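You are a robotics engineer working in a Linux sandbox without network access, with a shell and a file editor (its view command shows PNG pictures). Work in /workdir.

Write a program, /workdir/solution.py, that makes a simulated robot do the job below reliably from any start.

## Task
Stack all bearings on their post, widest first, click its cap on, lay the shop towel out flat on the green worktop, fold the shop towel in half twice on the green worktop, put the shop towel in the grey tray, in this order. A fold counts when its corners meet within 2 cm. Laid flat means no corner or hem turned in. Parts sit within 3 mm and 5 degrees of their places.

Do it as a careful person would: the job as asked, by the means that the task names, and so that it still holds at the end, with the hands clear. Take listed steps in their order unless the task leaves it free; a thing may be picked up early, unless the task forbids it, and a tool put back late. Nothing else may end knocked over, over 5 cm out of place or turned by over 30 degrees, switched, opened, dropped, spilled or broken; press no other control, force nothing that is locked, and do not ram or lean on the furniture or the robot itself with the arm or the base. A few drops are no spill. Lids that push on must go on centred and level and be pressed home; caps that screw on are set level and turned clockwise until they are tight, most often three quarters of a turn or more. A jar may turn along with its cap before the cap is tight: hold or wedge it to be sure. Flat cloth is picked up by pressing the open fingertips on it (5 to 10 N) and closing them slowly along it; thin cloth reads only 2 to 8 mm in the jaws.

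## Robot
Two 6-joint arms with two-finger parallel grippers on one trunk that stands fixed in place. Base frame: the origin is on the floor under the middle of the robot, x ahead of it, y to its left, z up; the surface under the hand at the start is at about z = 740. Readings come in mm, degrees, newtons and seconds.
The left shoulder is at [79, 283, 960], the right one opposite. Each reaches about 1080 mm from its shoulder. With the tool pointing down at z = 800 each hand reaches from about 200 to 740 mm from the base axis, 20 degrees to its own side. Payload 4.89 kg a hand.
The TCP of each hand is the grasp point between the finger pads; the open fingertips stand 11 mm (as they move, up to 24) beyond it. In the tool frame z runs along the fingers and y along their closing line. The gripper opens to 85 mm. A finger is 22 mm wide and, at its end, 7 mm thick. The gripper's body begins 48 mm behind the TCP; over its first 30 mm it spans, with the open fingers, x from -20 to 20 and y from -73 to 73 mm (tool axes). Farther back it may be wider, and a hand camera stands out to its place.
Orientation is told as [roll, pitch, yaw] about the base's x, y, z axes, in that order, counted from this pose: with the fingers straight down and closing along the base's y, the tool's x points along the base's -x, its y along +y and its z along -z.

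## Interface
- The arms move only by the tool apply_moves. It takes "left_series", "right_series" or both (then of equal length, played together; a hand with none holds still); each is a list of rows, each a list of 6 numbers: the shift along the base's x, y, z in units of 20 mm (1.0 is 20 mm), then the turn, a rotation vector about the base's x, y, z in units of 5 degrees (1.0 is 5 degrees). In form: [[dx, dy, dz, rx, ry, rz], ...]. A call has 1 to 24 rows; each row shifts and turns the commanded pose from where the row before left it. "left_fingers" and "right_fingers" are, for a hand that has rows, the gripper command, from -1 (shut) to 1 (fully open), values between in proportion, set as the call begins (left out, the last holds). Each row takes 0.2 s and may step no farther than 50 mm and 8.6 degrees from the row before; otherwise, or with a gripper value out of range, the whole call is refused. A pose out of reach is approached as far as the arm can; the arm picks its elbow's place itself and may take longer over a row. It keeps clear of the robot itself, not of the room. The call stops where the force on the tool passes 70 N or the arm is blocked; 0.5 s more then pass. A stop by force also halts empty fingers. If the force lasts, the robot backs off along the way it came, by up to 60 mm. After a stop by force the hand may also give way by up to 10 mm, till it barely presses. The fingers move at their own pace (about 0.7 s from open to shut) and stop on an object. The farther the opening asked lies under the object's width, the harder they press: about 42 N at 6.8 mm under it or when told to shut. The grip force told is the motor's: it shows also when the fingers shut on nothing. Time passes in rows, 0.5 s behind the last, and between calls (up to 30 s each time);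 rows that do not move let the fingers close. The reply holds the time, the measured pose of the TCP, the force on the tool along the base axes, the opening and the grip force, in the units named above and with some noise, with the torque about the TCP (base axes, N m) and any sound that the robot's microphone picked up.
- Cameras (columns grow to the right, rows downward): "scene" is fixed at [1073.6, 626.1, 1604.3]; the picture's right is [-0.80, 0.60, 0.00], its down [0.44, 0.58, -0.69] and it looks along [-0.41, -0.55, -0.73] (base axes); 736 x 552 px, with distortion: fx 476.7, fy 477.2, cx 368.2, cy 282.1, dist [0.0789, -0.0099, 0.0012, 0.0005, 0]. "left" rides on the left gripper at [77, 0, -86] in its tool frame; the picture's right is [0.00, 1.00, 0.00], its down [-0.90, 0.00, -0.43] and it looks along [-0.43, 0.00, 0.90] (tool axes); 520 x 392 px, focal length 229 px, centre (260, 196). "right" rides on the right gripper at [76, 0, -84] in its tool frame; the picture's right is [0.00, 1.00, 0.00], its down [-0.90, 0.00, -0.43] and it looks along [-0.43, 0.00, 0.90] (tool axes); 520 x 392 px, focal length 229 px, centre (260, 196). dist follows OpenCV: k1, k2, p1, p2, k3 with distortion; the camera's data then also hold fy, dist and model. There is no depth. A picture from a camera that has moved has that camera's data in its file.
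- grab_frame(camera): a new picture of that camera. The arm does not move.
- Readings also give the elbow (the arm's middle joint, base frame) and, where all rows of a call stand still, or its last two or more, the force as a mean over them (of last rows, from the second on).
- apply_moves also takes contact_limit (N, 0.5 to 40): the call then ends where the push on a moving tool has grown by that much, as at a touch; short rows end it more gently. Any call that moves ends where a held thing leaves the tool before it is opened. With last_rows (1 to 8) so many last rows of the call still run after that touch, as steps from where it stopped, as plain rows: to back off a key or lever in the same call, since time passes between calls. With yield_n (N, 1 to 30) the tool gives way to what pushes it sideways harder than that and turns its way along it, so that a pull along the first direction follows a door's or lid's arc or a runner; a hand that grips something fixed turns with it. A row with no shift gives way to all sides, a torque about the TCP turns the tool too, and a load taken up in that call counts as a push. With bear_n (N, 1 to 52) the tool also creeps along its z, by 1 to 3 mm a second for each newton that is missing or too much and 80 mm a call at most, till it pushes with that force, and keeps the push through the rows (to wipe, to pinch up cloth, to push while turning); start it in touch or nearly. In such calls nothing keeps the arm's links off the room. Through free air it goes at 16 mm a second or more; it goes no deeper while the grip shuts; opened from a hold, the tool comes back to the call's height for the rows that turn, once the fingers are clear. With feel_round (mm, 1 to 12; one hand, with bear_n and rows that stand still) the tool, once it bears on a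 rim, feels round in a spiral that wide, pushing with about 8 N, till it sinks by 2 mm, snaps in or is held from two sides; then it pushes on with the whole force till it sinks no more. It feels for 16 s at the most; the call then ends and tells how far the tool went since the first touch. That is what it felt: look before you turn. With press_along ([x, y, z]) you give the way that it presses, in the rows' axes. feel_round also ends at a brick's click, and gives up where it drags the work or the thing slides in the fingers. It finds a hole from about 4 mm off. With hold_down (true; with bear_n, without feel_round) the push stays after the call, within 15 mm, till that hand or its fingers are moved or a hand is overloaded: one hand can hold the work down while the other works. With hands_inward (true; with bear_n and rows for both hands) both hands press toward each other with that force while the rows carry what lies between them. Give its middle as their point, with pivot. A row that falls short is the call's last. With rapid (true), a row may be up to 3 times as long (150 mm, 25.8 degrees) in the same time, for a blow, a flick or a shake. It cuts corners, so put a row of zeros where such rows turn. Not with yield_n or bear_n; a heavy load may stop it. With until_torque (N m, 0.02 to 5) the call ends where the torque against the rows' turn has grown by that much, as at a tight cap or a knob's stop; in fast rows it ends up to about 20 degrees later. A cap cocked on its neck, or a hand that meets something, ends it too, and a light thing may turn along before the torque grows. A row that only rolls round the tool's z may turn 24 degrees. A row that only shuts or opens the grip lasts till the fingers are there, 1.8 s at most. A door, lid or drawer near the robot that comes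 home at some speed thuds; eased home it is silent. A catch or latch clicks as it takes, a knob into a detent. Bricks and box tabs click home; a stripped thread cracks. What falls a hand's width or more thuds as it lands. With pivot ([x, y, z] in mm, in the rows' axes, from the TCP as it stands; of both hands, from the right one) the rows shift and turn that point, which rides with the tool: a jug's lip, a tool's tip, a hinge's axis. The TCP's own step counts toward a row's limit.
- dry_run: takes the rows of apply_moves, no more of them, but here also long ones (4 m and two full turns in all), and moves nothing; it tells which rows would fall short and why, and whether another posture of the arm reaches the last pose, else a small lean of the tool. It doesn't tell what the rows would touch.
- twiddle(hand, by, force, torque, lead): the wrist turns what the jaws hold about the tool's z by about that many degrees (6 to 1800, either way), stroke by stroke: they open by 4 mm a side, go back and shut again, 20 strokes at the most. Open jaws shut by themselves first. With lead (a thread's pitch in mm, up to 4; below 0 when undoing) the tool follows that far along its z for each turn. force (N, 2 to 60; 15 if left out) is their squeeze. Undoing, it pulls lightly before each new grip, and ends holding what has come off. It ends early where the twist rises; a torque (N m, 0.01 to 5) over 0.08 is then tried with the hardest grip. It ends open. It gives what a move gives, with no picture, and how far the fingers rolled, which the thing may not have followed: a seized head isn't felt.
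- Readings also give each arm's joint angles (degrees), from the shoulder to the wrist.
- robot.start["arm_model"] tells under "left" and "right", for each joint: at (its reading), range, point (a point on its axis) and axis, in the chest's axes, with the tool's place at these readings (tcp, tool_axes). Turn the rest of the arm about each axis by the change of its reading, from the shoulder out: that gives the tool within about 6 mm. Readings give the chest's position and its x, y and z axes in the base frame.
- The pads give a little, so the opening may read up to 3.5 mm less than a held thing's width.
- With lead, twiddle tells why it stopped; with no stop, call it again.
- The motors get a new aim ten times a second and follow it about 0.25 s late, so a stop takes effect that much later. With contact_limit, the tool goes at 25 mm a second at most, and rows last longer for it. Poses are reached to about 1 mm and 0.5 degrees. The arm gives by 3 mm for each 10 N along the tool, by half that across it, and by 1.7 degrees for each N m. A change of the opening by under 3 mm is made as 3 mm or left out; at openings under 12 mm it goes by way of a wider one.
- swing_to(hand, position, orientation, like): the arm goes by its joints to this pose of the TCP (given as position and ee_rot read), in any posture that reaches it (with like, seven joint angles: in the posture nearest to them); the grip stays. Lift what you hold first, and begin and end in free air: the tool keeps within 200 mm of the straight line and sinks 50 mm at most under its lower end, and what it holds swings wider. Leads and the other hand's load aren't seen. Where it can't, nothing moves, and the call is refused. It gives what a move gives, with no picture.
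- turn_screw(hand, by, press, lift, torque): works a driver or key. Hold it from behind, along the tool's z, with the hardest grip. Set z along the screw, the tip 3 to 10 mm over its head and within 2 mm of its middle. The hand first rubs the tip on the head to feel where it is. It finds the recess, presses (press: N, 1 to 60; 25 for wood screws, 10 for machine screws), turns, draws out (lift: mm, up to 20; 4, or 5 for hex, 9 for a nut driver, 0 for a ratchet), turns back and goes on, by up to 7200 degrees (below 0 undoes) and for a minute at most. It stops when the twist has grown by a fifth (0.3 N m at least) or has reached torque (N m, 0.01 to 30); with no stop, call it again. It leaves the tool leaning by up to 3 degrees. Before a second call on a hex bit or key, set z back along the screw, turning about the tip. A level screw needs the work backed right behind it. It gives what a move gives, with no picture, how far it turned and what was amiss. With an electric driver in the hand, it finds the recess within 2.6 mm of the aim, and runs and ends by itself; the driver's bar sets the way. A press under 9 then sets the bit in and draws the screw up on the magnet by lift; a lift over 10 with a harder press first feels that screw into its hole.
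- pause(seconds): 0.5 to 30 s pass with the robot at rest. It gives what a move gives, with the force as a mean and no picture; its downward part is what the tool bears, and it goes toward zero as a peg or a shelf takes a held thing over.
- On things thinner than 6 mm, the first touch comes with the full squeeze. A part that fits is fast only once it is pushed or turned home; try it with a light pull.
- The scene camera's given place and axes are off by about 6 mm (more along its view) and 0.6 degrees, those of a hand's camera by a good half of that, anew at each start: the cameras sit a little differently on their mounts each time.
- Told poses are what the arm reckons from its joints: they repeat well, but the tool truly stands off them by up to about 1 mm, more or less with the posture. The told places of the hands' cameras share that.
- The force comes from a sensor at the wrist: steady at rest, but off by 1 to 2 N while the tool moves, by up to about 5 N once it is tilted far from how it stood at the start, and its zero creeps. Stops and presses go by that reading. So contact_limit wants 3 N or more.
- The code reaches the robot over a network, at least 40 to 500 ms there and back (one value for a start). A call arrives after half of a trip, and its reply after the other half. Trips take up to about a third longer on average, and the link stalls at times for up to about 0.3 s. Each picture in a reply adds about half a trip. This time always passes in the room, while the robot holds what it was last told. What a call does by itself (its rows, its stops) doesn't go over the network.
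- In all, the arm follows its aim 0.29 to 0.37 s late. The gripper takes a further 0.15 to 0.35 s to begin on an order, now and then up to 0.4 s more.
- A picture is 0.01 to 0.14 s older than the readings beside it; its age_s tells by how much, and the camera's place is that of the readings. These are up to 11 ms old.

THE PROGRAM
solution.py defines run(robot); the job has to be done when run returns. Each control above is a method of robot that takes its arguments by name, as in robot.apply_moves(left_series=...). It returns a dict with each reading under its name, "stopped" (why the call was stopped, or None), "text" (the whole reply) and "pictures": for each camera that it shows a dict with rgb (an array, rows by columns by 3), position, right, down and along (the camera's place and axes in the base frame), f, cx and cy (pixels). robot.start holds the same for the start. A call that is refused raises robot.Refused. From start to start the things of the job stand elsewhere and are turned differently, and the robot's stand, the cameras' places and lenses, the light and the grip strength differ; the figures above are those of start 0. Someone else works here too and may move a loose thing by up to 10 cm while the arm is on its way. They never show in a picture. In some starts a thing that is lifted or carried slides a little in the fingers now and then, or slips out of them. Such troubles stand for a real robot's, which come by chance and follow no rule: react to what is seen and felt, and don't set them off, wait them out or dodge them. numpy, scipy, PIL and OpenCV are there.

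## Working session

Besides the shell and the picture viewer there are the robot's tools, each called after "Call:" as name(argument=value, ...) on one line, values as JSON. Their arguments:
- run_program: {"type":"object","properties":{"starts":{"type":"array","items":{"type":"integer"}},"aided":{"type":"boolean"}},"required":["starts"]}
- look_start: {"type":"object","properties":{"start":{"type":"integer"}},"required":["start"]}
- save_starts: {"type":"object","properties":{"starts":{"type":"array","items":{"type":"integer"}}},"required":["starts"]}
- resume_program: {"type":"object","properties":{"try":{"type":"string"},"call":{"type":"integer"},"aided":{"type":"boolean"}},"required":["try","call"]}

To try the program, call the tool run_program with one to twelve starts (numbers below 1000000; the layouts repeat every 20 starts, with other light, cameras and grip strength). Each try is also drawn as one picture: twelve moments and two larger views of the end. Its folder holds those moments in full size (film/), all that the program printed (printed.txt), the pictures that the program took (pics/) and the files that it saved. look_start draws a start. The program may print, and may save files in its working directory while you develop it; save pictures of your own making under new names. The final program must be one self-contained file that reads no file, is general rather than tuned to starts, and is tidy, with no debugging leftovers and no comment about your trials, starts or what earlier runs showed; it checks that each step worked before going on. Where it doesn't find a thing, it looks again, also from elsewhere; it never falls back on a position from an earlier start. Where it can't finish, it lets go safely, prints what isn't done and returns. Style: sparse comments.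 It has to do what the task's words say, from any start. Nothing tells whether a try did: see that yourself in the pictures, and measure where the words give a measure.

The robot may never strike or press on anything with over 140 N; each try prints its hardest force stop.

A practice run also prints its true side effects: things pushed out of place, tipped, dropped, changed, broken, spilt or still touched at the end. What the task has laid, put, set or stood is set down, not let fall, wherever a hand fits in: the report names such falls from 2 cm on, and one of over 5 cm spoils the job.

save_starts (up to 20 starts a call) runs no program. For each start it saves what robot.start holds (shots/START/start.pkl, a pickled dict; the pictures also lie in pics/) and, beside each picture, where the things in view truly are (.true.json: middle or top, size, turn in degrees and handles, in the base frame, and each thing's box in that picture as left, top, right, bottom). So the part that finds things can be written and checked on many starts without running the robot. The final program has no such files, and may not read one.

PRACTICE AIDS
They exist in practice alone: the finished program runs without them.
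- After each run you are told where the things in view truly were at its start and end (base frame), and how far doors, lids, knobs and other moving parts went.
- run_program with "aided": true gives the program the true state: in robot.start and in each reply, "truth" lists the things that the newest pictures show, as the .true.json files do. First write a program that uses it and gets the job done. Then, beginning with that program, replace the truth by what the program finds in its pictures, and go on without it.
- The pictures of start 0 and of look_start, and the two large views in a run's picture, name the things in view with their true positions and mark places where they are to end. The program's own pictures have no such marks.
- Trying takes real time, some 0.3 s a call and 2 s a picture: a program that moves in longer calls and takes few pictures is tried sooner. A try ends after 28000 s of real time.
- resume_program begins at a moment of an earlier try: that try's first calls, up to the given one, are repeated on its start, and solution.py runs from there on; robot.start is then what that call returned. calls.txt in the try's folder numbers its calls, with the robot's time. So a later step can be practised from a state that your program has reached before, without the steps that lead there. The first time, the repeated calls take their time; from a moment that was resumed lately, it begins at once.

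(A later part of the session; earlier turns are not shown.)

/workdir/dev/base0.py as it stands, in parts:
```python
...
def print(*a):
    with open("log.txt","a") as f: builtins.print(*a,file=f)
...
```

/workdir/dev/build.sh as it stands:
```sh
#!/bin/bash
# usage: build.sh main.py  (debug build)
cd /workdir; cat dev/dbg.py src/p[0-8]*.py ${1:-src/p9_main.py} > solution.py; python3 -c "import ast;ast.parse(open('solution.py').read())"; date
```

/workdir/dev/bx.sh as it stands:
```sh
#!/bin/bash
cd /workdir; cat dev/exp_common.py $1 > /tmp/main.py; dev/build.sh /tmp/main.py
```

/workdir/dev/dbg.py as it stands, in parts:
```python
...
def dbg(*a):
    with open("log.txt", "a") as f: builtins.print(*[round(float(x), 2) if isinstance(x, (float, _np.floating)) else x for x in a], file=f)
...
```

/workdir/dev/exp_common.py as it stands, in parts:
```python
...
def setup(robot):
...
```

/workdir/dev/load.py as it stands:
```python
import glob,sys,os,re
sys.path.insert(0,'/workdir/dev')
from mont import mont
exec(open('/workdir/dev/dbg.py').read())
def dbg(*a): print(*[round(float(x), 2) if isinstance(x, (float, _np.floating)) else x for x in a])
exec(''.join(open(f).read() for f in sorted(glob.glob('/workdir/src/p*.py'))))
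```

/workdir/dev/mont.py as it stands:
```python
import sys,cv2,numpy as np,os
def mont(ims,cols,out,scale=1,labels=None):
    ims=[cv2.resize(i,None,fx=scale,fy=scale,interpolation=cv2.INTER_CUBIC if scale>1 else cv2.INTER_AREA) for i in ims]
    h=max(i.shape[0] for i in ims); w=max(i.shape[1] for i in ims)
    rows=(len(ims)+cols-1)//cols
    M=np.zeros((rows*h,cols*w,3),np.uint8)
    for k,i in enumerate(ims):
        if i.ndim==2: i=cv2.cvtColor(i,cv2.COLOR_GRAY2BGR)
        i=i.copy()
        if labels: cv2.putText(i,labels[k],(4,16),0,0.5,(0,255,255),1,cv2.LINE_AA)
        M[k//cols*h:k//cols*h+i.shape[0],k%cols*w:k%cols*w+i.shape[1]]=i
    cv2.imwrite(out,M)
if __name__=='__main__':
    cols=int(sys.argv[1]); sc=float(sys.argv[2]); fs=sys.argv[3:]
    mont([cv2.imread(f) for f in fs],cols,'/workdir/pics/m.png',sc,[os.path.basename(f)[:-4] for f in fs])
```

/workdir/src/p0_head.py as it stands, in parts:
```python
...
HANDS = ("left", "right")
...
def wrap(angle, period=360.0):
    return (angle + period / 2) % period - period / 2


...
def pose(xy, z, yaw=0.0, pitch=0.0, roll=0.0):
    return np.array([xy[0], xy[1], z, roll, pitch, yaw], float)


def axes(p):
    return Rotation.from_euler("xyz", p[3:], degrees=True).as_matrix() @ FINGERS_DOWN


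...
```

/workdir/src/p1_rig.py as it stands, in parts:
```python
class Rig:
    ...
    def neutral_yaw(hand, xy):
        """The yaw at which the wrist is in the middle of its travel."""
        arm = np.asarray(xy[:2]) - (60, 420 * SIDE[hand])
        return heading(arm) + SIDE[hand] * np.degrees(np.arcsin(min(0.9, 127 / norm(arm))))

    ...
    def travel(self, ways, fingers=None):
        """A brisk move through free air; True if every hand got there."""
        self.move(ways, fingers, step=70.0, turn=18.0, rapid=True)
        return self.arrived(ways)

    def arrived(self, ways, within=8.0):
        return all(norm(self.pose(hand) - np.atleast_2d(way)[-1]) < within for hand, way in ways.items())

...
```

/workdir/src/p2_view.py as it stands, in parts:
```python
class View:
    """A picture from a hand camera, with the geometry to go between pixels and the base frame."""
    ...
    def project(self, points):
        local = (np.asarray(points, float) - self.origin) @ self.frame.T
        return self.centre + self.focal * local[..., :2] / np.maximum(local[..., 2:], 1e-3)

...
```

View /workdir/pics/m2.png

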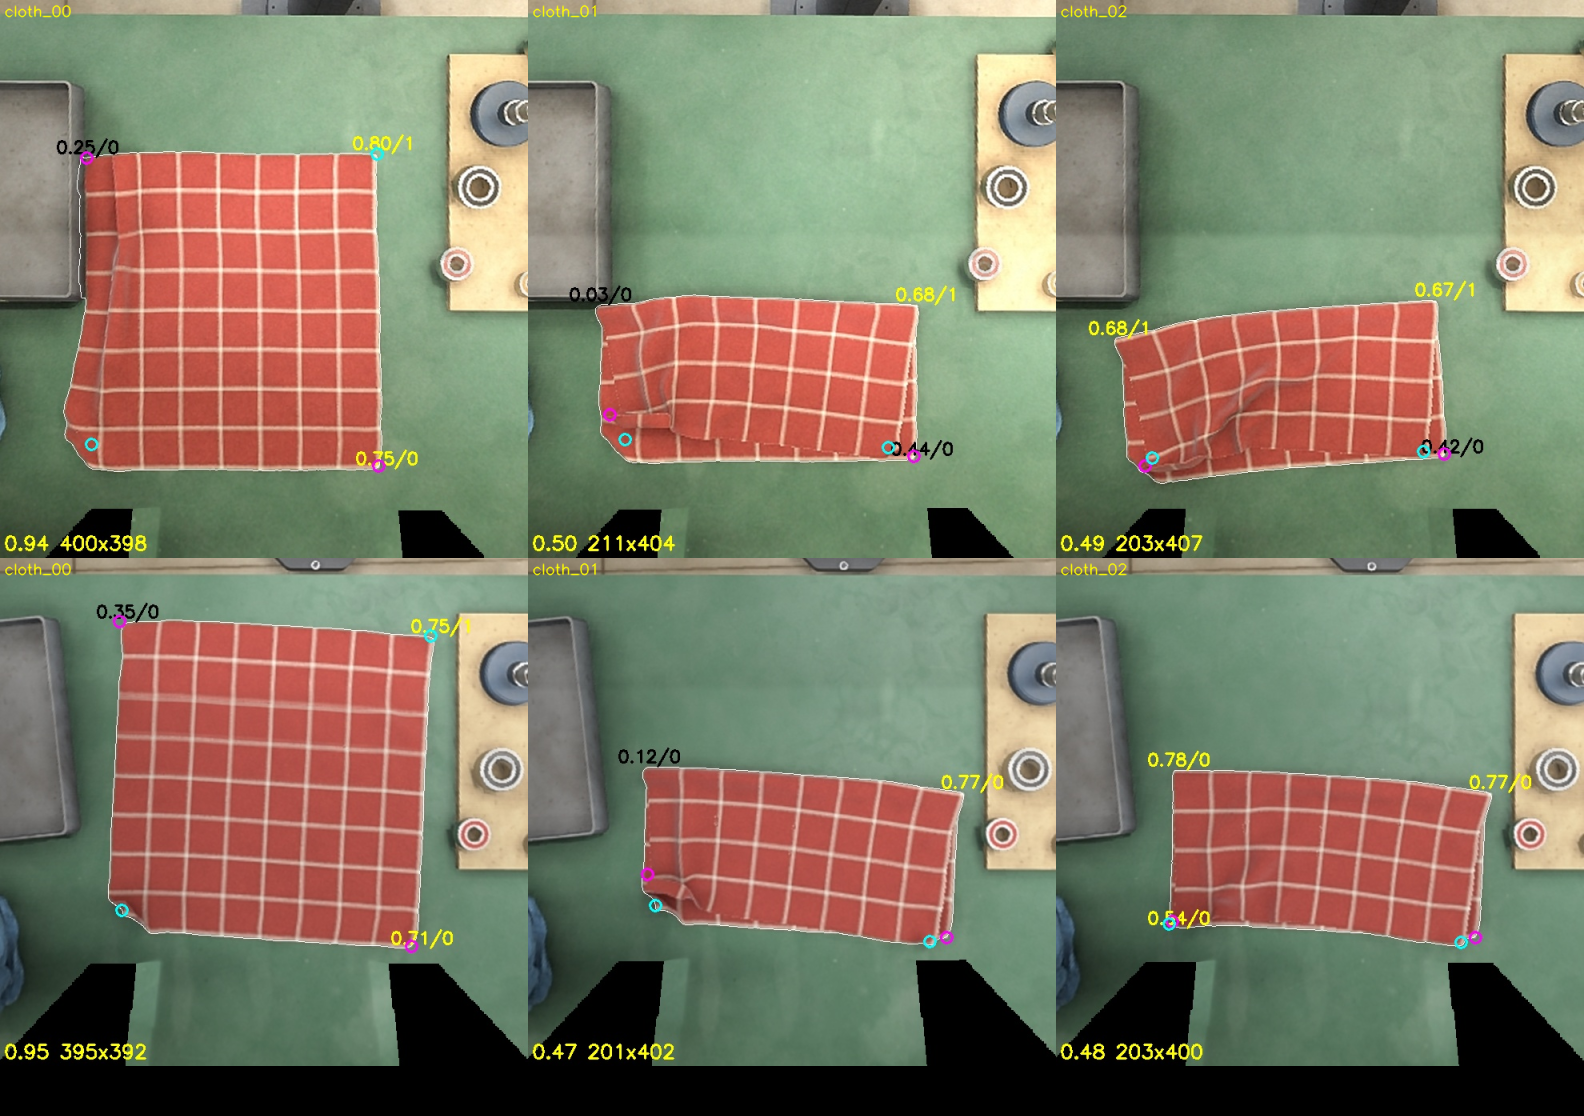

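View /workdir/pics/m.png

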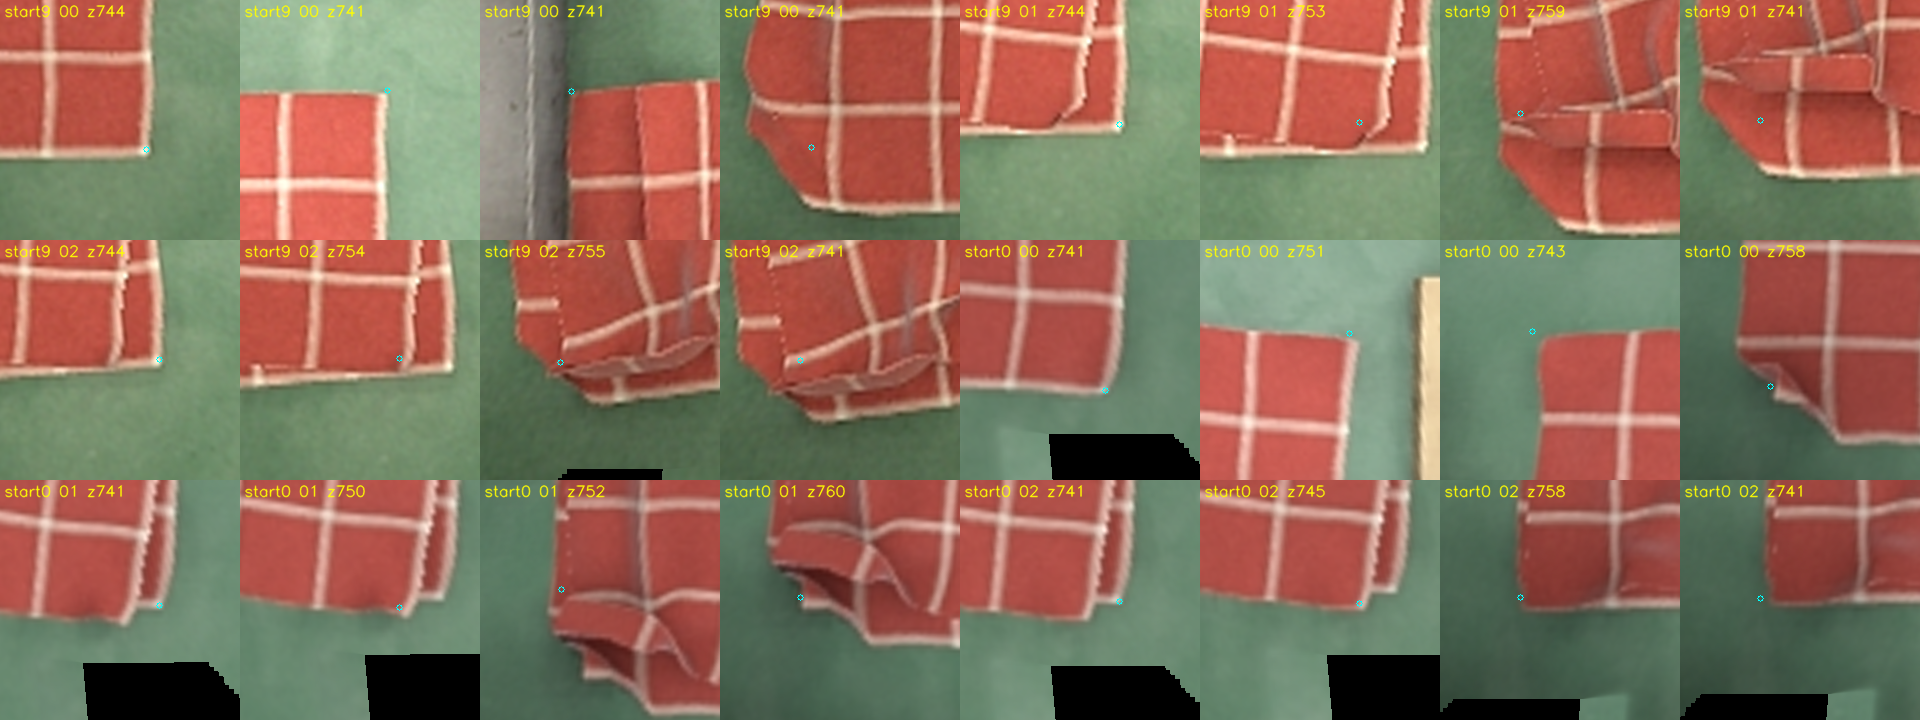

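```bash
cd /workdir && sed -n 24,66p runs/007_start16/log.txt | cut -c1-250; echo; sed -n 66,90p runs/007_start5/log.txt | cut -c1-250
```

```text
      mv 47.7 4   |r [ 759.9  -64.5 1070.3    0.1    5.     0.1] F[0.2 0.1 0.4] o85.1/0 
   TRUE survey [[515, -119, 747], [725, -281, 753], [610, -40, 741], [765, 166, 741]] 0.52 778.0
survey 47.7 0.55 [324.2 409. ] [(array([ 509., -121.]), np.float64(0.68), 0)]
spread [(array([767., 156.]), None, 0.1), (array([ 528., -119.]), 0, np.float64(0.97))] {'left': 161.83538393811855, 'right': -53.250962157849756}
      mv 51.0 7 {'l': 54, 'r': 44}  |l [766.2 156.6 903.1   0.1   0.4 -11.4] F[-0.2 -0.3  0.1] o54.3/0 |r [ 528.8 -120.   903.2   -0.3   -0.1   96.2] F[0.4 0.1 0.2] o44.5/0 
      mv 52.8 5 {'l': 54, 'r': 44}  |l [768.  156.7 767.6  -0.1  -0.1 -11.4] F[ 0.2 -0.1  0.4] o54.3/0 |r [ 528.5 -118.6  767.5    0.1    0.    96.2] F[0.2 0.2 0.4] o44.5/0 
      mv 54.9 6  {'bear_n': 8} |l [767.8 156.1 760.7  -0.5  -0.2 -11.5] F[-1.3 -0.2  5.6] o55.7/2 |r [ 528.8 -118.7  762.9   -0.4    0.1   96.2] F[0.2 0.3 5.3] o45.2/1 
      mv 58.6 3 {'l': 0, 'r': 0} {'bear_n': 8} |l [767.3 153.9 765.4  -0.3  -0.5 -11.6] F[-2.3 -5.2  8.4] o2.5/22 |r [ 530.6 -117.3  765.6   -0.5   -0.2   96.2] F[4.7 3.6 8.1] o2.1/22 
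      mv 59.8 2 {'l': 0, 'r': 0}  |l [765.3 155.9 771.7  -0.2   0.5 -11. ] F[-5.3 -6.6 -0.4] o2.1/22 |r [ 527.5 -119.   775.     0.     0.    96.2] F[ 5.5  6.2 -1.4] o2.1/22 
      mv 65.5 31   |l [ 498.1  112.  1176.9    0.6   -0.5  113.3] F[ 0.5 -0.2 -0.3] o2.1/22 |r [ 443.  -202.5 1175.     0.7    0.2   55.1] F[ 0.2 -0.4 -0.5] o2.1/22 
      mv 67.7 31   |l [ 421.9   90.6 1185.4    0.6   -0.3  149.2] F[ 0.6 -0.3 -0.3] o2.1/22 |r [ 416.3 -216.7 1183.3    0.6    0.2   43. ] F[ 1.   0.3 -0.5] o2.1/22 
      mv 70.0 22  {'contact_limit': 3.5} |l [ 422.7  116.7 1185.5    0.7   -0.2  149.1] F[ 0.  -3.1 -0.1] o2.1/22 |r [ 415.8 -242.8 1183.9    0.8    0.1   43. ] F[ 0.8  2.7 -0.8] o2.1/22 stopped in row 7 (left hand): the force on the tool changed by 
   taut 349.57
   TRUE hanging [[417, -242, 1178], [396, -260, 807], [394, 134, 810], [431, 110, 1172]] 0.14 1183.0
      mv 71.9 7   |l [ 372.8  114.9 1185.     0.5   -0.1  149.3] F[ 0.1 -2.2 -0.4] o2.1/21 |r [ 357.2 -241.2 1183.7    0.1    0.3   43. ] F[ 1.   1.9 -0.4] o2.1/22 
      mv 73.4 3   |l [ 373.   114.8 1184.9    0.5   -0.1  149.3] F[ 0.2 -2.  -0.5] o2.1/22 |r [ 357.4 -241.2 1183.7    0.1    0.3   43. ] F[ 1.   1.8 -0.5] o2.1/21 
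      mv 74.4 22   |l [ 375.2  114.8 1183.     0.5   -0.2  149.4] F[-0.3 -0.8  0.1] o2.1/22 |r [ 378.1 -239.8 1177.3    0.     0.    42.6] F[0.2 0.6 0.1] o2.1/22 
      mv 76.1 1 {'l': 30, 'r': 30}  |l [ 375.4  114.8 1182.8    1.    -0.1  149.4] F[-0.3 -0.5  0.1] o30.0/0 |r [ 378.  -239.8 1177.6    0.     0.    42.6] F[ 0.  -0.1 -0.3] o30.0/0 
      mv 77.2 1   |l [ 375.4  114.8 1182.7    1.    -0.1  149.4] F[-0.3 -0.3  0.1] o30.0/0 |r [ 378.  -239.8 1177.6    0.     0.    42.6] F[ 0.  -0.3 -0.2] o30.0/0 
      mv 80.0 10 {'l': 85, 'r': 85}  |l [ 430.2  469.6 1049.9   -0.4   -0.1    0.1] F[ 0.  -0.2  0.1] o85.1/0 |r [ 517.7  -64.9 1089.5   -0.2    8.1    0.1] F[ 0.6 -0.2  0.6] o85.1/0 
      mv 82.3 4   |r [ 760.6  -65.3 1070.9    0.2    4.9    0.2] F[ 0.9  0.3 -0.2] o85.1/0 
   TRUE survey [[317, -121, 737], [356, -127, 745], [341, 218, 694], [439, 212, 772]] 0.25 783.0
survey 82.3 0.22 [134. 395.] []
spread [(array([350., 232.]), None, 0.21), (array([ 349., -119.]), None, 0.21)] {'left': 81.34074639343328, 'right': -84.9472246229144}
      mv 85.6 9 {'l': 54, 'r': 54}  |l [ 349.4  230.6  904.3   -0.4    0.2 -131. ] F[0.3 0.2 0.3] o54.3/0 |r [ 349.  -119.3  903.7   -0.1    0.2  132.4] F[ 0.1 -0.4 -0.4] o54.0/0 
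      mv 87.4 5 {'l': 54, 'r': 54}  |l [ 350.3  232.2  765.7    0.     0.1 -130.3] F[ 0.  -0.2  0.9] o54.3/0 |r [ 349.7 -119.3  766.5    0.1   -0.1  132.2] F[0.3 0.3 0.8] o54.0/0 
      mv 89.5 6  {'bear_n': 8} |l [ 350.8  231.8  762.7    0.5    0.1 -130.3] F[-0.1 -0.2  5.2] o54.7/1 |r [ 349.5 -119.4  764.4   -0.5   -0.1  132.2] F[ 0.4 -0.3  5.8] o54.7/2 
      mv 95.8 3 {'l': 0, 'r': 0} {'bear_n': 8} |l [ 351.5  232.1  767.2    0.6    0.  -130.5] F[ 1.4 -0.8  7.5] o8.4/16 |r [ 350.6 -118.6  769.    -0.4   -0.2  132.1] F[1.9 2.4 7.6] o5.1/3 
      mv 97.7 2 {'l': 0, 'r': 0}  |l [ 348.5  231.6  775.4   -0.1   -0.2 -130.5] F[ 0.3 -0.5 -0.2] o2.9/4 |r [ 347.7 -119.9  774.3    0.7    0.2  132.6] F[-0.1  0.8 -0.5] o2.1/22 
      mv 102.4 19   |l [ 418.5   85.5 1184.3   -0.4    0.2  -49.5] F[-0.2 -0.1  0.3] o2.9/4 |r [ 418.1 -214.5 1184.2    0.    -0.2   47.8] F[-0.2  0.5 -0.9] o2.1/22 
      mv 107.2 22  {'contact_limit': 3.5} |l [ 417.7  174.1 1183.7   -0.6    0.1  -49.5] F[-0.1 -2.5 -0.3] o2.9/4 |r [ 418.5 -303.1 1184.3    0.1   -0.3   47.3] F[ 0.6  2.3 -0.6] o2.1/22 stopped in row 17 (right hand): the force on the tool changed b
   taut 467.2
   TRUE hanging [[443, -289, 1178], [394, -110, 902], [405, 217, 1081], [437, 1, 980]] 0.17 1178.0
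      mv 109.7 7   |l [ 321.6  169.1 1184.3    0.5   -0.1  -49.6] F[-0.1 -1.3 -0.2] o2.9/4 |r [ 320.6 -298.5 1183.4   -0.3    0.1   47.7] F[ 0.5  2.2 -0.2] o2.1/21 
      mv 111.2 3   |l [ 321.6  168.9 1184.3    0.5   -0.1  -49.6] F[ 0.1 -1.4 -0.2] o2.9/4 |r [ 320.9 -298.5 1183.3   -0.3    0.1   47.7] F[ 0.6  2.1 -0.2] o2.1/22 
      mv 116.5 22   |l [766.1 140.1 768.9  -0.2   0.2 -49.1] F[-0.9 -0.5  0.7] o2.9/4 |r [ 765.6 -270.5  770.7   -0.3    0.1   47.7] F[-0.8  0.4  3.1] o2.1/22 
      mv 118.1 1 {'l': 30, 'r': 30}  |l [766.  140.  769.2  -0.2   0.2 -49.1] F[-0.6 -0.4  0.3] o29.6/0 |r [ 765.9 -270.2  769.1    0.1   -0.1   47.7] F[-0.2  0.7  0.8] o30.0/0 
      mv 119.6 3   |l [766.2 139.8 910.   -0.2   0.1 -49.1] F[ 0.  -0.1 -0.2] o29.6/0 |r [ 765.5 -270.3  910.1    0.1   -0.2   47.6] F[ 0.2 -0.1 -0.1] o30.0/0 
      mv 122.0 8 {'l': 85, 'r': 85}  |l [ 429.6  470.4 1050.3   -0.1   -0.2   -0.1] F[0.  0.  0.2] o84.7/0 |r [ 518.4  -65.  1090.2   -0.1    8.     0.1] F[-0.2  0.2  0. ] o85.1/0 
      mv 124.0 4   |r [ 760.2  -64.6 1070.     0.2    5.3   -0.1] F[ 0.1 -0.3 -0.4] o85.1/0 
   TRUE survey [[781, -243, 776], [467, -109, 748], [696, 201, 775], [577, 14, 741]] 0.57 776.0
survey 124.0 0.6 [357.5 438.9] [(array([ 460., -111.]), np.float64(0.83), 1)]
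spread [(array([678., 213.]), None, 0.14), (array([ 479., -107.]), 1, 1.0)] {'left': 28.80661733427155, 'right': -55.324750288288044}

spread [(array([370.,  79.]), 0, 1.0), (array([ 404., -272.]), 1, 1.0)] {'left': 100.39627942693701, 'right': -139.48563794595046}
      mv 119.1 11 {'l': 44, 'r': 44}  |l [ 370.3   79.8  903.8    0.1   -0.1 -137.3] F[-0.5 -0.4  0. ] o44.5/0 |r [ 403.8 -271.5  904.5    0.4   -0.3  162.5] F[ 0.7  0.8 -0.1] o44.1/0 
      mv 121.8 5 {'l': 44, 'r': 44}  |l [ 368.9   78.4  768.5    0.1    0.  -137.3] F[-0.6 -0.2  0.3] o44.5/0 |r [ 404.  -272.1  768.2   -0.4    0.   162.5] F[-0.3  0.7 -0.3] o44.1/0 
      mv 123.7 6  {'bear_n': 8} |l [ 369.4   78.   762.7    0.6    0.  -137.3] F[-0.6 -1.1  5.4] o44.8/1 |r [ 404.3 -271.8  762.8   -0.4    0.1  162.5] F[-1.3  0.2  6. ] o44.8/2 
      mv 129.8 3 {'l': 0, 'r': 0} {'bear_n': 8} |l [ 368.5   78.6  766.     0.     0.1 -137.4] F[-1.9 -0.2  7.6] o1.5/28 |r [ 404.1 -271.4  765.2   -0.5    0.   162.5] F[-1.3  0.6  7.9] o3.2/3 
      mv 131.0 2 {'l': 0, 'r': 0}  |l [ 370.2   78.7  775.9   -0.1    0.1 -137.4] F[-0.8 -0.6 -0.4] o1.5/28 |r [ 404.1 -272.3  776.2    0.2    0.   162.5] F[-0.1  0.2 -0.8] o3.2/3 
      mv 135.8 27   |l [ 393.    54.9 1170.3    0.2   -0.1  -62.1] F[-1.2 -0.2 -0.3] o0.0/22 |r [ 400.7 -258.2 1170.6    0.1   -0.2   58.2] F[-0.2  0.1 -0.5] o3.2/3 stopped in row 21 (left hand): the held thing left the tool; the commanded pose is no
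   taut 300
   TRUE hanging [[537, -257, 812], [399, -259, 1140], [380, -308, 802], [435, -162, 741]] 0.15 1160.0
      mv 138.4 8   |l [ 282.9   46.3 1184.     0.3   -0.1  -37. ] F[-0.7 -0.6  0.2] o0.0/22 |r [ 282.7 -253.5 1183.8    0.1    0.2   23.1] F[ 0.6  0.2 -0.5] o3.2/3 
      mv 139.8 3   |l [ 283.1   46.3 1184.1    0.2    0.   -37. ] F[-0.5 -0.6  0.1] o0.0/22 |r [ 282.8 -253.5 1183.7    0.1    0.1   23.2] F[ 0.3  0.1 -0.3] o3.2/3 
      mv 144.9 22   |l [728.   46.5 768.7  -0.3   0.1 -37. ] F[-0.6 -0.2  0. ] o0.0/22 |r [ 728.4 -253.7  769.7   -0.1   -0.2   23.2] F[-0.3  0.3  0.9] o3.6/4 
      mv 146.5 1 {'l': 30, 'r': 30}  |l [728.5  47.  769.   -0.3   0.1 -37. ] F[-0.7 -0.1  0.2] o30.0/0 |r [ 728.6 -253.9  768.7   -0.1   -0.3   23.2] F[-0.2  0.2  0. ] o30.4/0 
      mv 147.8 3   |l [728.4  46.8 910.2  -0.3   0.  -37. ] F[-0.9 -0.6 -0.9] o30.0/0 |r [ 728.  -253.8  910.1   -0.1   -0.3   23.2] F[ 0.3  0.2 -0.4] o30.4/0 
      mv 150.5 8 {'l': 85, 'r': 85}  |l [ 429.7  469.  1050.2    0.1    0.1   -0.2] F[-0.7 -0.7 -0.3] o85.1/0 |r [ 479.7 -103.4 1090.3   -0.1    8.1   -0.3] F[ 0.3  0.  -0.4] o85.1/0 
      mv 152.3 4   |r [ 740.6 -103.7 1069.5    0.2    5.2    0.2] F[-0.3  0.3  0.2] o85.1/0 
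   TRUE survey [[500, -229, 741], [718, -238, 749], [400, -279, 742], [394, -213, 741]] 0.41 785.0
survey 152.3 0.42 [432.4 218.3] [(array([ 749., -239.]), np.float64(0.28), 1)]
```

```bash
cd /workdir
python3 - <<'EOF'
import json,glob,numpy as np
for s in range(20):
    T={}
    for f in glob.glob(f'/workdir/shots/{s}/**/*.true.json',recursive=True):
        d=json.load(open(f)); d=d['things'] if isinstance(d,dict) else d
        for x in d: T[x['name']]=x
    g=lambda n:(T[n].get('top') or T[n].get('centre')) if n in T else None
    w=g('green worktop'); tr=g('grey tray'); 
    sh=[(n,T[n].get('centre'),T[n].get('size')) for n in T if 'shirt' in n]
    ty=T['grey tray']['yaw'] if tr else 0
    ym=tr[1]+130*(abs(np.cos(np.radians(ty)))+abs(np.sin(np.radians(ty)))) if tr else 0
    print(s,w[:2] if w else None,'tray',tr,ty,'ymax %.0f'%ym,'gap %.0f'%((w[1]+285-ym) if w else 0),sh,[n for n in T if 'bearing' not in n and n not in('green worktop','grey tray','shop towel','keeper cap')])
EOF
```

```text
0 [797.0, -210.0] tray [603.0, -550.0, 744.0] -84.0 ymax -407 gap 482 [] []
1 [747.0, -260.0] tray [513.0, -576.0, 744.0] -93.0 ymax -439 gap 464 [] ['new copper coil', 'wing nut', 'red scrap tray', 'volute cover']
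2 [697.0, -160.0] tray [513.0, -452.0, 744.0] -98.0 ymax -305 gap 430 [] []
3 [747.0, -310.0] tray [555.0, -615.0, 744.0] -109.0 ymax -450 gap 425 [] []
4 [747.0, -160.0] tray [536.0, -504.0, 744.0] -100.0 ymax -353 gap 478 [] []
5 [647.0, -160.0] tray [450.0, -506.0, 744.0] -116.0 ymax -332 gap 457 [] ['new copper coil', 'red scrap tray']
6 [647.0, -260.0] tray [465.0, -616.0, 744.0] -104.0 ymax -458 gap 483 [] ['new copper coil', 'red scrap tray', 'wing nut', 'volute cover']
7 [747.0, -110.0] tray [588.0, -467.0, 744.0] -96.0 ymax -324 gap 499 [] ['new copper coil', 'red scrap tray']
8 [747.0, -210.0] tray [556.0, -565.0, 744.0] -117.0 ymax -390 gap 465 [] ['new copper coil', 'red scrap tray', 'wing nut']
9 [647.0, -210.0] tray [474.0, -513.0, 744.0] -90.0 ymax -383 gap 458 [] ['new copper coil']
10 [747.0, -210.0] tray [566.0, -519.0, 744.0] -96.0 ymax -376 gap 451 [] ['new copper coil', 'red scrap tray']
11 None tray [496.0, -452.0, 744.0] -94.0 ymax -313 gap 0 [] ['new copper coil', 'red scrap tray', 'wing nut']
12 [647.0, -160.0] tray [457.0, -462.0, 744.0] -60.0 ymax -284 gap 409 [] ['new copper coil']
13 [747.0, -260.0] tray [546.0, -629.0, 744.0] -84.0 ymax -486 gap 511 [] ['new copper coil']
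14 [747.0, -210.0] tray [596.0, -585.0, 744.0] -96.0 ymax -442 gap 517 [] ['new copper coil', 'red scrap tray', 'wing nut']
15 [697.0, -260.0] tray [523.0, -551.0, 744.0] -77.0 ymax -395 gap 420 [] ['new copper coil', 'red scrap tray']
16 [747.0, -110.0] tray [588.0, -474.0, 744.0] -89.0 ymax -342 gap 517 [] []
17 [647.0, -260.0] tray [453.0, -546.0, 744.0] -76.0 ymax -388 gap 413 [] ['new copper coil']
18 [597.0, -210.0] tray None 0 ymax 0 gap 75 [] ['red scrap tray', 'new copper coil']
19 [797.0, -210.0] tray [594.0, -512.0, 744.0] -93.0 ymax -375 gap 450 [] ['new copper coil', 'red scrap tray']
```

```bash
cd /workdir && cat > dev/m9.py <<'EOF'
def run(robot):
    rig,bench,job=setup(robot)
    rig.travel({'left':pose((450,100),1000),'right':pose((600,-300),1000)},dict.fromkeys(HANDS,44))
    def test(tag,spec):
        out=[]
        opts={}
        for h,(m,inw,t,later) in spec.items():
            mid=rig.neutral_yaw(h,m)-later/2
            y=mid+wrap(inw+90-mid,180)
            opts[h]=[y,y-180*np.sign(y-mid)]
        for yl in opts['left']:
            for yr in opts['right']:
                ways={}
                for h,y in (('left',yl),('right',yr)):
                    m,inw,t,later=spec[h]
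                    ways[h]=[pose(m,900,y),pose(m,765,y),pose((np.array(m)+t)/2,910,y+later/2),pose(t,770,y+later)]
                rows=rig.rows(ways,150,45)
                try: txt=robot.dry_run(**{h+'_series':r for h,r in rows.items()})['text']
                except robot.Refused as e: txt='REF '+str(e)
                n=len(rows['left'])
                out.append(f'   {yl:.0f},{yr:.0f} n={n}: '+('OK' if 'fall short' not in txt and 'REF' not in txt else txt[:150].replace('would fall short','').replace('(1 is at the shoulder)','')))
        dbg(tag); [dbg(o) for o in out]
    for x0,yr in ((388,-437),(438,-375),(330,-390),(330,-300),(480,-388)):
        test(f'A1 {x0} {yr}',{'left':((x0+14,yr+14),45,(x0+23,yr+377),-90),'right':((x0+386,yr+14),135,(x0+377,yr+377),90)})
    for x0,yr in ((388,-437),(330,-300)):
        test(f'A2 near->far {x0} {yr}',{'left':((x0+14,yr+386),-45,(x0+377,yr+377),90),'right':((x0+14,yr+214),45,(x0+377,yr+223),-90)})
        test(f'A2 far->near {x0} {yr}',{'left':((x0+386,yr+386),-135,(x0+23,yr+377),-90),'right':((x0+386,yr+214),135,(x0+23,yr+223),90)})
        test(f'B2 left->right {x0} {yr}',{'left':((x0+14,yr+386),-45,(x0+23,yr+23),-90),'right':((x0+186,yr+386),-135,(x0+177,yr+23),90)})
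EOF
dev/bx.sh dev/m9.py
```

```text
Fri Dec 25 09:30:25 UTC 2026
```

Call:
run_program(starts=[3], aided=true)

```text
start 3: the program ran to its end; ended at 12 s after 48 calls; force stops 0; side effects: none; picture: runs/010_start3/film.png
truly, at the start (base frame, mm): white-sealed bearing middle [422.0, 139.0, 755.0], turned -42.0 degrees; black-sealed bearing middle [586.0, 1.0, 756.0], turned -104.0 degrees; blue-sealed bearing middle [593.0, 161.0, 756.0], turned 147.0 degrees; red-sealed bearing middle [698.0, -3.0, 755.0], turned -157.0 degrees; green-sealed bearing middle [510.0, 170.0, 754.0], turned 81.0 degrees; orange-sealed bearing middle [686.0, 70.0, 754.0], turned -90.0 degrees; brown-sealed bearing middle [584.0, 91.0, 753.0], turned -154.0 degrees; keeper cap middle [731.0, 176.0, 749.0], turned -28.0 degrees; shop towel middle [639.0, -328.0, 760.0], its own corners [[608.0, -322.0, 741.0], [528.0, -388.0, 742.0], [689.0, -396.0, 744.0], [767.0, -225.0, 741.0]], 27% lying open; green worktop top [747.0, -310.0, 740.0], turned -90.0 degrees; grey tray top [555.0, -615.0, 744.0], turned -109.0 degrees; bearing board middle [558.0, 80.0, 744.0], turned -90.0 degrees; bearing post middle [473.0, 40.0, 804.0], turned -90.0 degrees
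truly, at the end (base frame, mm): white-sealed bearing middle [422.0, 139.0, 755.0], turned -42.0 degrees; black-sealed bearing middle [586.0, 1.0, 756.0], turned -104.0 degrees; blue-sealed bearing middle [593.0, 161.0, 756.0], turned 147.0 degrees; red-sealed bearing middle [698.0, -3.0, 755.0], turned -157.0 degrees; green-sealed bearing middle [510.0, 170.0, 754.0], turned 81.0 degrees; orange-sealed bearing middle [686.0, 70.0, 754.0], turned -90.0 degrees; brown-sealed bearing middle [584.0, 91.0, 753.0], turned -154.0 degrees; keeper cap middle [731.0, 176.0, 749.0], turned -28.0 degrees; shop towel middle [639.0, -328.0, 760.0], its own corners [[608.0, -322.0, 741.0], [528.0, -388.0, 742.0], [689.0, -396.0, 744.0], [767.0, -225.0, 741.0]], 27% lying open; green worktop top [747.0, -310.0, 740.0], turned -90.0 degrees; grey tray top [555.0, -615.0, 744.0], turned -109.0 degrees; bearing post middle [473.0, 40.0, 804.0], turned -90.0 degrees; bearing board middle [558.0, 80.0, 744.0], turned -90.0 degrees; grey tray middle [555.0, -615.0, 757.0], turned -109.0 degrees
```

```bash
cd /workdir && grep -v " mv " runs/010_start3/log.txt | cut -c1-170
```

```text
1798191160.92
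A1 388 -437
   -45,-135 n=9: OK
   -45,45 n=9: OK
   135,-135 n=9: left hand : row 4, 5, 6 (row 4: joint 6 at its end ; short by 63.0 mm and 16.0 degrees; another posture of the a
   135,45 n=9: left hand : row 4, 5, 6 (row 4: joint 6 at its end ; short by 63.0 mm and 16.0 degrees; another posture of the a
A1 438 -375
   -45,-135 n=9: right hand : row 4 (row 4: the arm would meet the other arm; short by 7.0 mm and 4.0 degrees; another posture of the arm reaches the l
   -45,45 n=9: right hand : row 4 (row 4: the arm would meet the other arm; short by 7.0 mm and 1.0 degrees; another posture of the arm reaches the l
   135,-135 n=9: left hand : row 4, 5, 6 (row 4: joint 6 at its end ; short by 41.0 mm and 12.0 degrees; another posture of the a
   135,45 n=9: left hand : row 4, 5, 6 (row 4: joint 6 at its end ; short by 41.0 mm and 12.0 degrees; another posture of the a
A1 330 -390
   -45,-135 n=9: OK
   -45,45 n=9: OK
   135,-135 n=9: left hand : row 4, 5, 6 (row 4: joint 6 at its end ; short by 63.0 mm and 17.0 degrees; another posture of the a
   135,45 n=9: left hand : row 4, 5, 6 (row 4: joint 6 at its end ; short by 63.0 mm and 17.0 degrees; another posture of the a
A1 330 -300
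   -45,45 n=8: OK
   -45,-135 n=9: OK
   135,45 n=9: left hand : row 4, 5, 6 (row 4: joint 6 at its end ; short by 44.0 mm and 14.0 degrees; another posture of the a
   135,-135 n=9: left hand : row 4, 5, 6 (row 4: joint 6 at its end ; short by 44.0 mm and 14.0 degrees; another posture of the a
A1 480 -388
   -45,-135 n=9: left hand : row 4 (row 4: the arm would meet the other arm; short by 42.0 mm and 4.0 degrees; another posture of the arm reaches the l
   -45,45 n=9: left hand : row 4 (row 4: the arm would meet the other arm; short by 34.0 mm and 3.0 degrees; another posture of the arm reaches the l
   135,-135 n=9: left hand : row 4, 5, 6 (row 4: the arm would meet the other arm; short by 42.0 mm and 11.0 degrees; another posture of the arm reache
   135,45 n=9: left hand : row 4, 5, 6 (row 4: the arm would meet the other arm; short by 55.0 mm and 15.0 degrees; another posture of the arm reache
A2 near->far 388 -437
   -135,135 n=9: OK
   -135,-45 n=9: OK
   45,135 n=9: OK
   45,-45 n=7: OK
A2 far->near 388 -437
   -45,45 n=8: OK
   -45,-135 n=9: OK
   135,45 n=9: OK
   135,-135 n=9: OK
B2 left->right 388 -437
   45,-45 n=7: left hand : row 4, 5, 6, 7 (row 4: the arm would meet the other arm; short by 108.0 mm and 21.0 degrees; another posture of the arm re
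   45,135 n=9: left hand : row 4, 5, 6, 7, 8 (row 4: the arm would meet the other arm; short by 12.0 mm and 3.0 degrees; another posture of the arm r
   -135,-45 n=9: OK
   -135,135 n=9: right hand : row 8, 9 (row 8: joint 6 at its end ; short by 109.0 mm and 22.0 degrees; another posture of the ar
A2 near->far 330 -300
   -135,135 n=9: OK
   -135,-45 n=9: OK
   45,135 n=9: OK
   45,-45 n=8: OK
A2 far->near 330 -300
   -45,45 n=7: OK
   -45,-135 n=9: OK
   135,45 n=9: OK
   135,-135 n=9: OK
B2 left->right 330 -300
   45,-45 n=8: left hand : row 6, 7, 8 (row 6: the arm would meet the other arm; short by 72.0 mm and 14.0 degrees; another posture of the arm reache
   45,135 n=9: left hand : row 7, 8, 9 (row 7: the arm would meet the other arm; short by 71.0 mm and 14.0 degrees; another posture of the arm reache
   -135,-45 n=9: left hand : row 7, 8, 9 (row 7: the arm would meet the other arm; short by 70.0 mm and 14.0 degrees; another posture of the arm reache
   -135,135 n=9: left hand : row 7, 8, 9 (row 7: the arm would meet the other arm; short by 70.0 mm and 14.0 degrees; another posture of the arm reache
```

```bash
cd /workdir
cat > dev/t_fing.py <<'EOF'
exec(open('/workdir/dev/load.py').read())
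ims=[];lab=[]
for s in (0,1,2,5):
    st=pickle.load(open(f'/workdir/shots/{s}/start.pkl','rb'))
    for h in HANDS:
        pic=st['pictures'][h]; p=np.array([*st[h+'_position'],*st[h+'_ee_rot']])
        v=View(pic,p,85); R=axes(p)
        print(s,h,np.round((v.origin-p[:3])@R,1),np.round(v.frame@R,3).tolist(),v.focal,v.centre,st[h+'_opening'],pic.get('dist'))
        im=cv2.resize((255*(v.rgb/255.)**0.6).astype('uint8')[...,::-1],None,fx=4,fy=4,interpolation=cv2.INTER_CUBIC)
        for sg in (1,-1):
            for x in (-11,11):
                for y in (42.5,49.5):
                    for z in (11,-26):
                        q=v.project(p[:3]+R@[x,sg*y,z]); cv2.circle(im,tuple(int(round(4*(a+0.5)-0.5)) for a in q),2,(0,0,255),-1)
        ims.append(np.hstack([im[800:1400,360:840],im[800:1400,1240:1720]])); lab.append(f'{s} {h}')
mont(ims[:6],2,'/workdir/pics/m.png',1,lab)
EOF
python3 dev/t_fing.py
```

```text
0 left [ 76.2  -1.3 -85.5] [[-0.002, 1.0, 0.001], [-0.903, -0.001, -0.431], [-0.431, -0.002, 0.903]] [229. 229.] [259.5 195.5] 85.1 None
0 right [ 77.7  -0.2 -85. ] [[-0.002, 1.0, 0.001], [-0.902, -0.002, -0.431], [-0.431, -0.002, 0.902]] [229. 229.] [259.5 195.5] 85.1 None
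1 left [ 77.9  -0.2 -85.6] [[-0.002, 1.0, 0.0], [-0.902, -0.001, -0.432], [-0.432, -0.001, 0.902]] [229. 229.] [259.5 195.5] 85.2 None
1 right [ 76.2   1.4 -86.6] [[-0.001, 1.0, 0.0], [-0.902, -0.001, -0.431], [-0.431, -0.0, 0.902]] [229. 229.] [259.5 195.5] 85.2 None
2 left [ 78.4  -0.5 -85.5] [[0.002, 1.0, 0.0], [-0.902, 0.002, -0.431], [-0.431, 0.0, 0.902]] [229. 229.] [259.5 195.5] 85.3 None
2 right [ 76.9   2.  -85.3] [[0.001, 1.0, 0.001], [-0.902, 0.001, -0.432], [-0.432, 0.0, 0.902]] [229. 229.] [259.5 195.5] 85.3 None
5 left [ 78.   -1.5 -85.1] [[0.0, 1.0, -0.001], [-0.903, -0.0, -0.43], [-0.43, 0.001, 0.903]] [229. 229.] [259.5 195.5] 85.1 None
5 right [ 78.    2.  -86.6] [[-0.001, 1.0, -0.0], [-0.902, -0.001, -0.431], [-0.431, -0.0, 0.903]] [229. 229.] [259.5 195.5] 85.1 None
```

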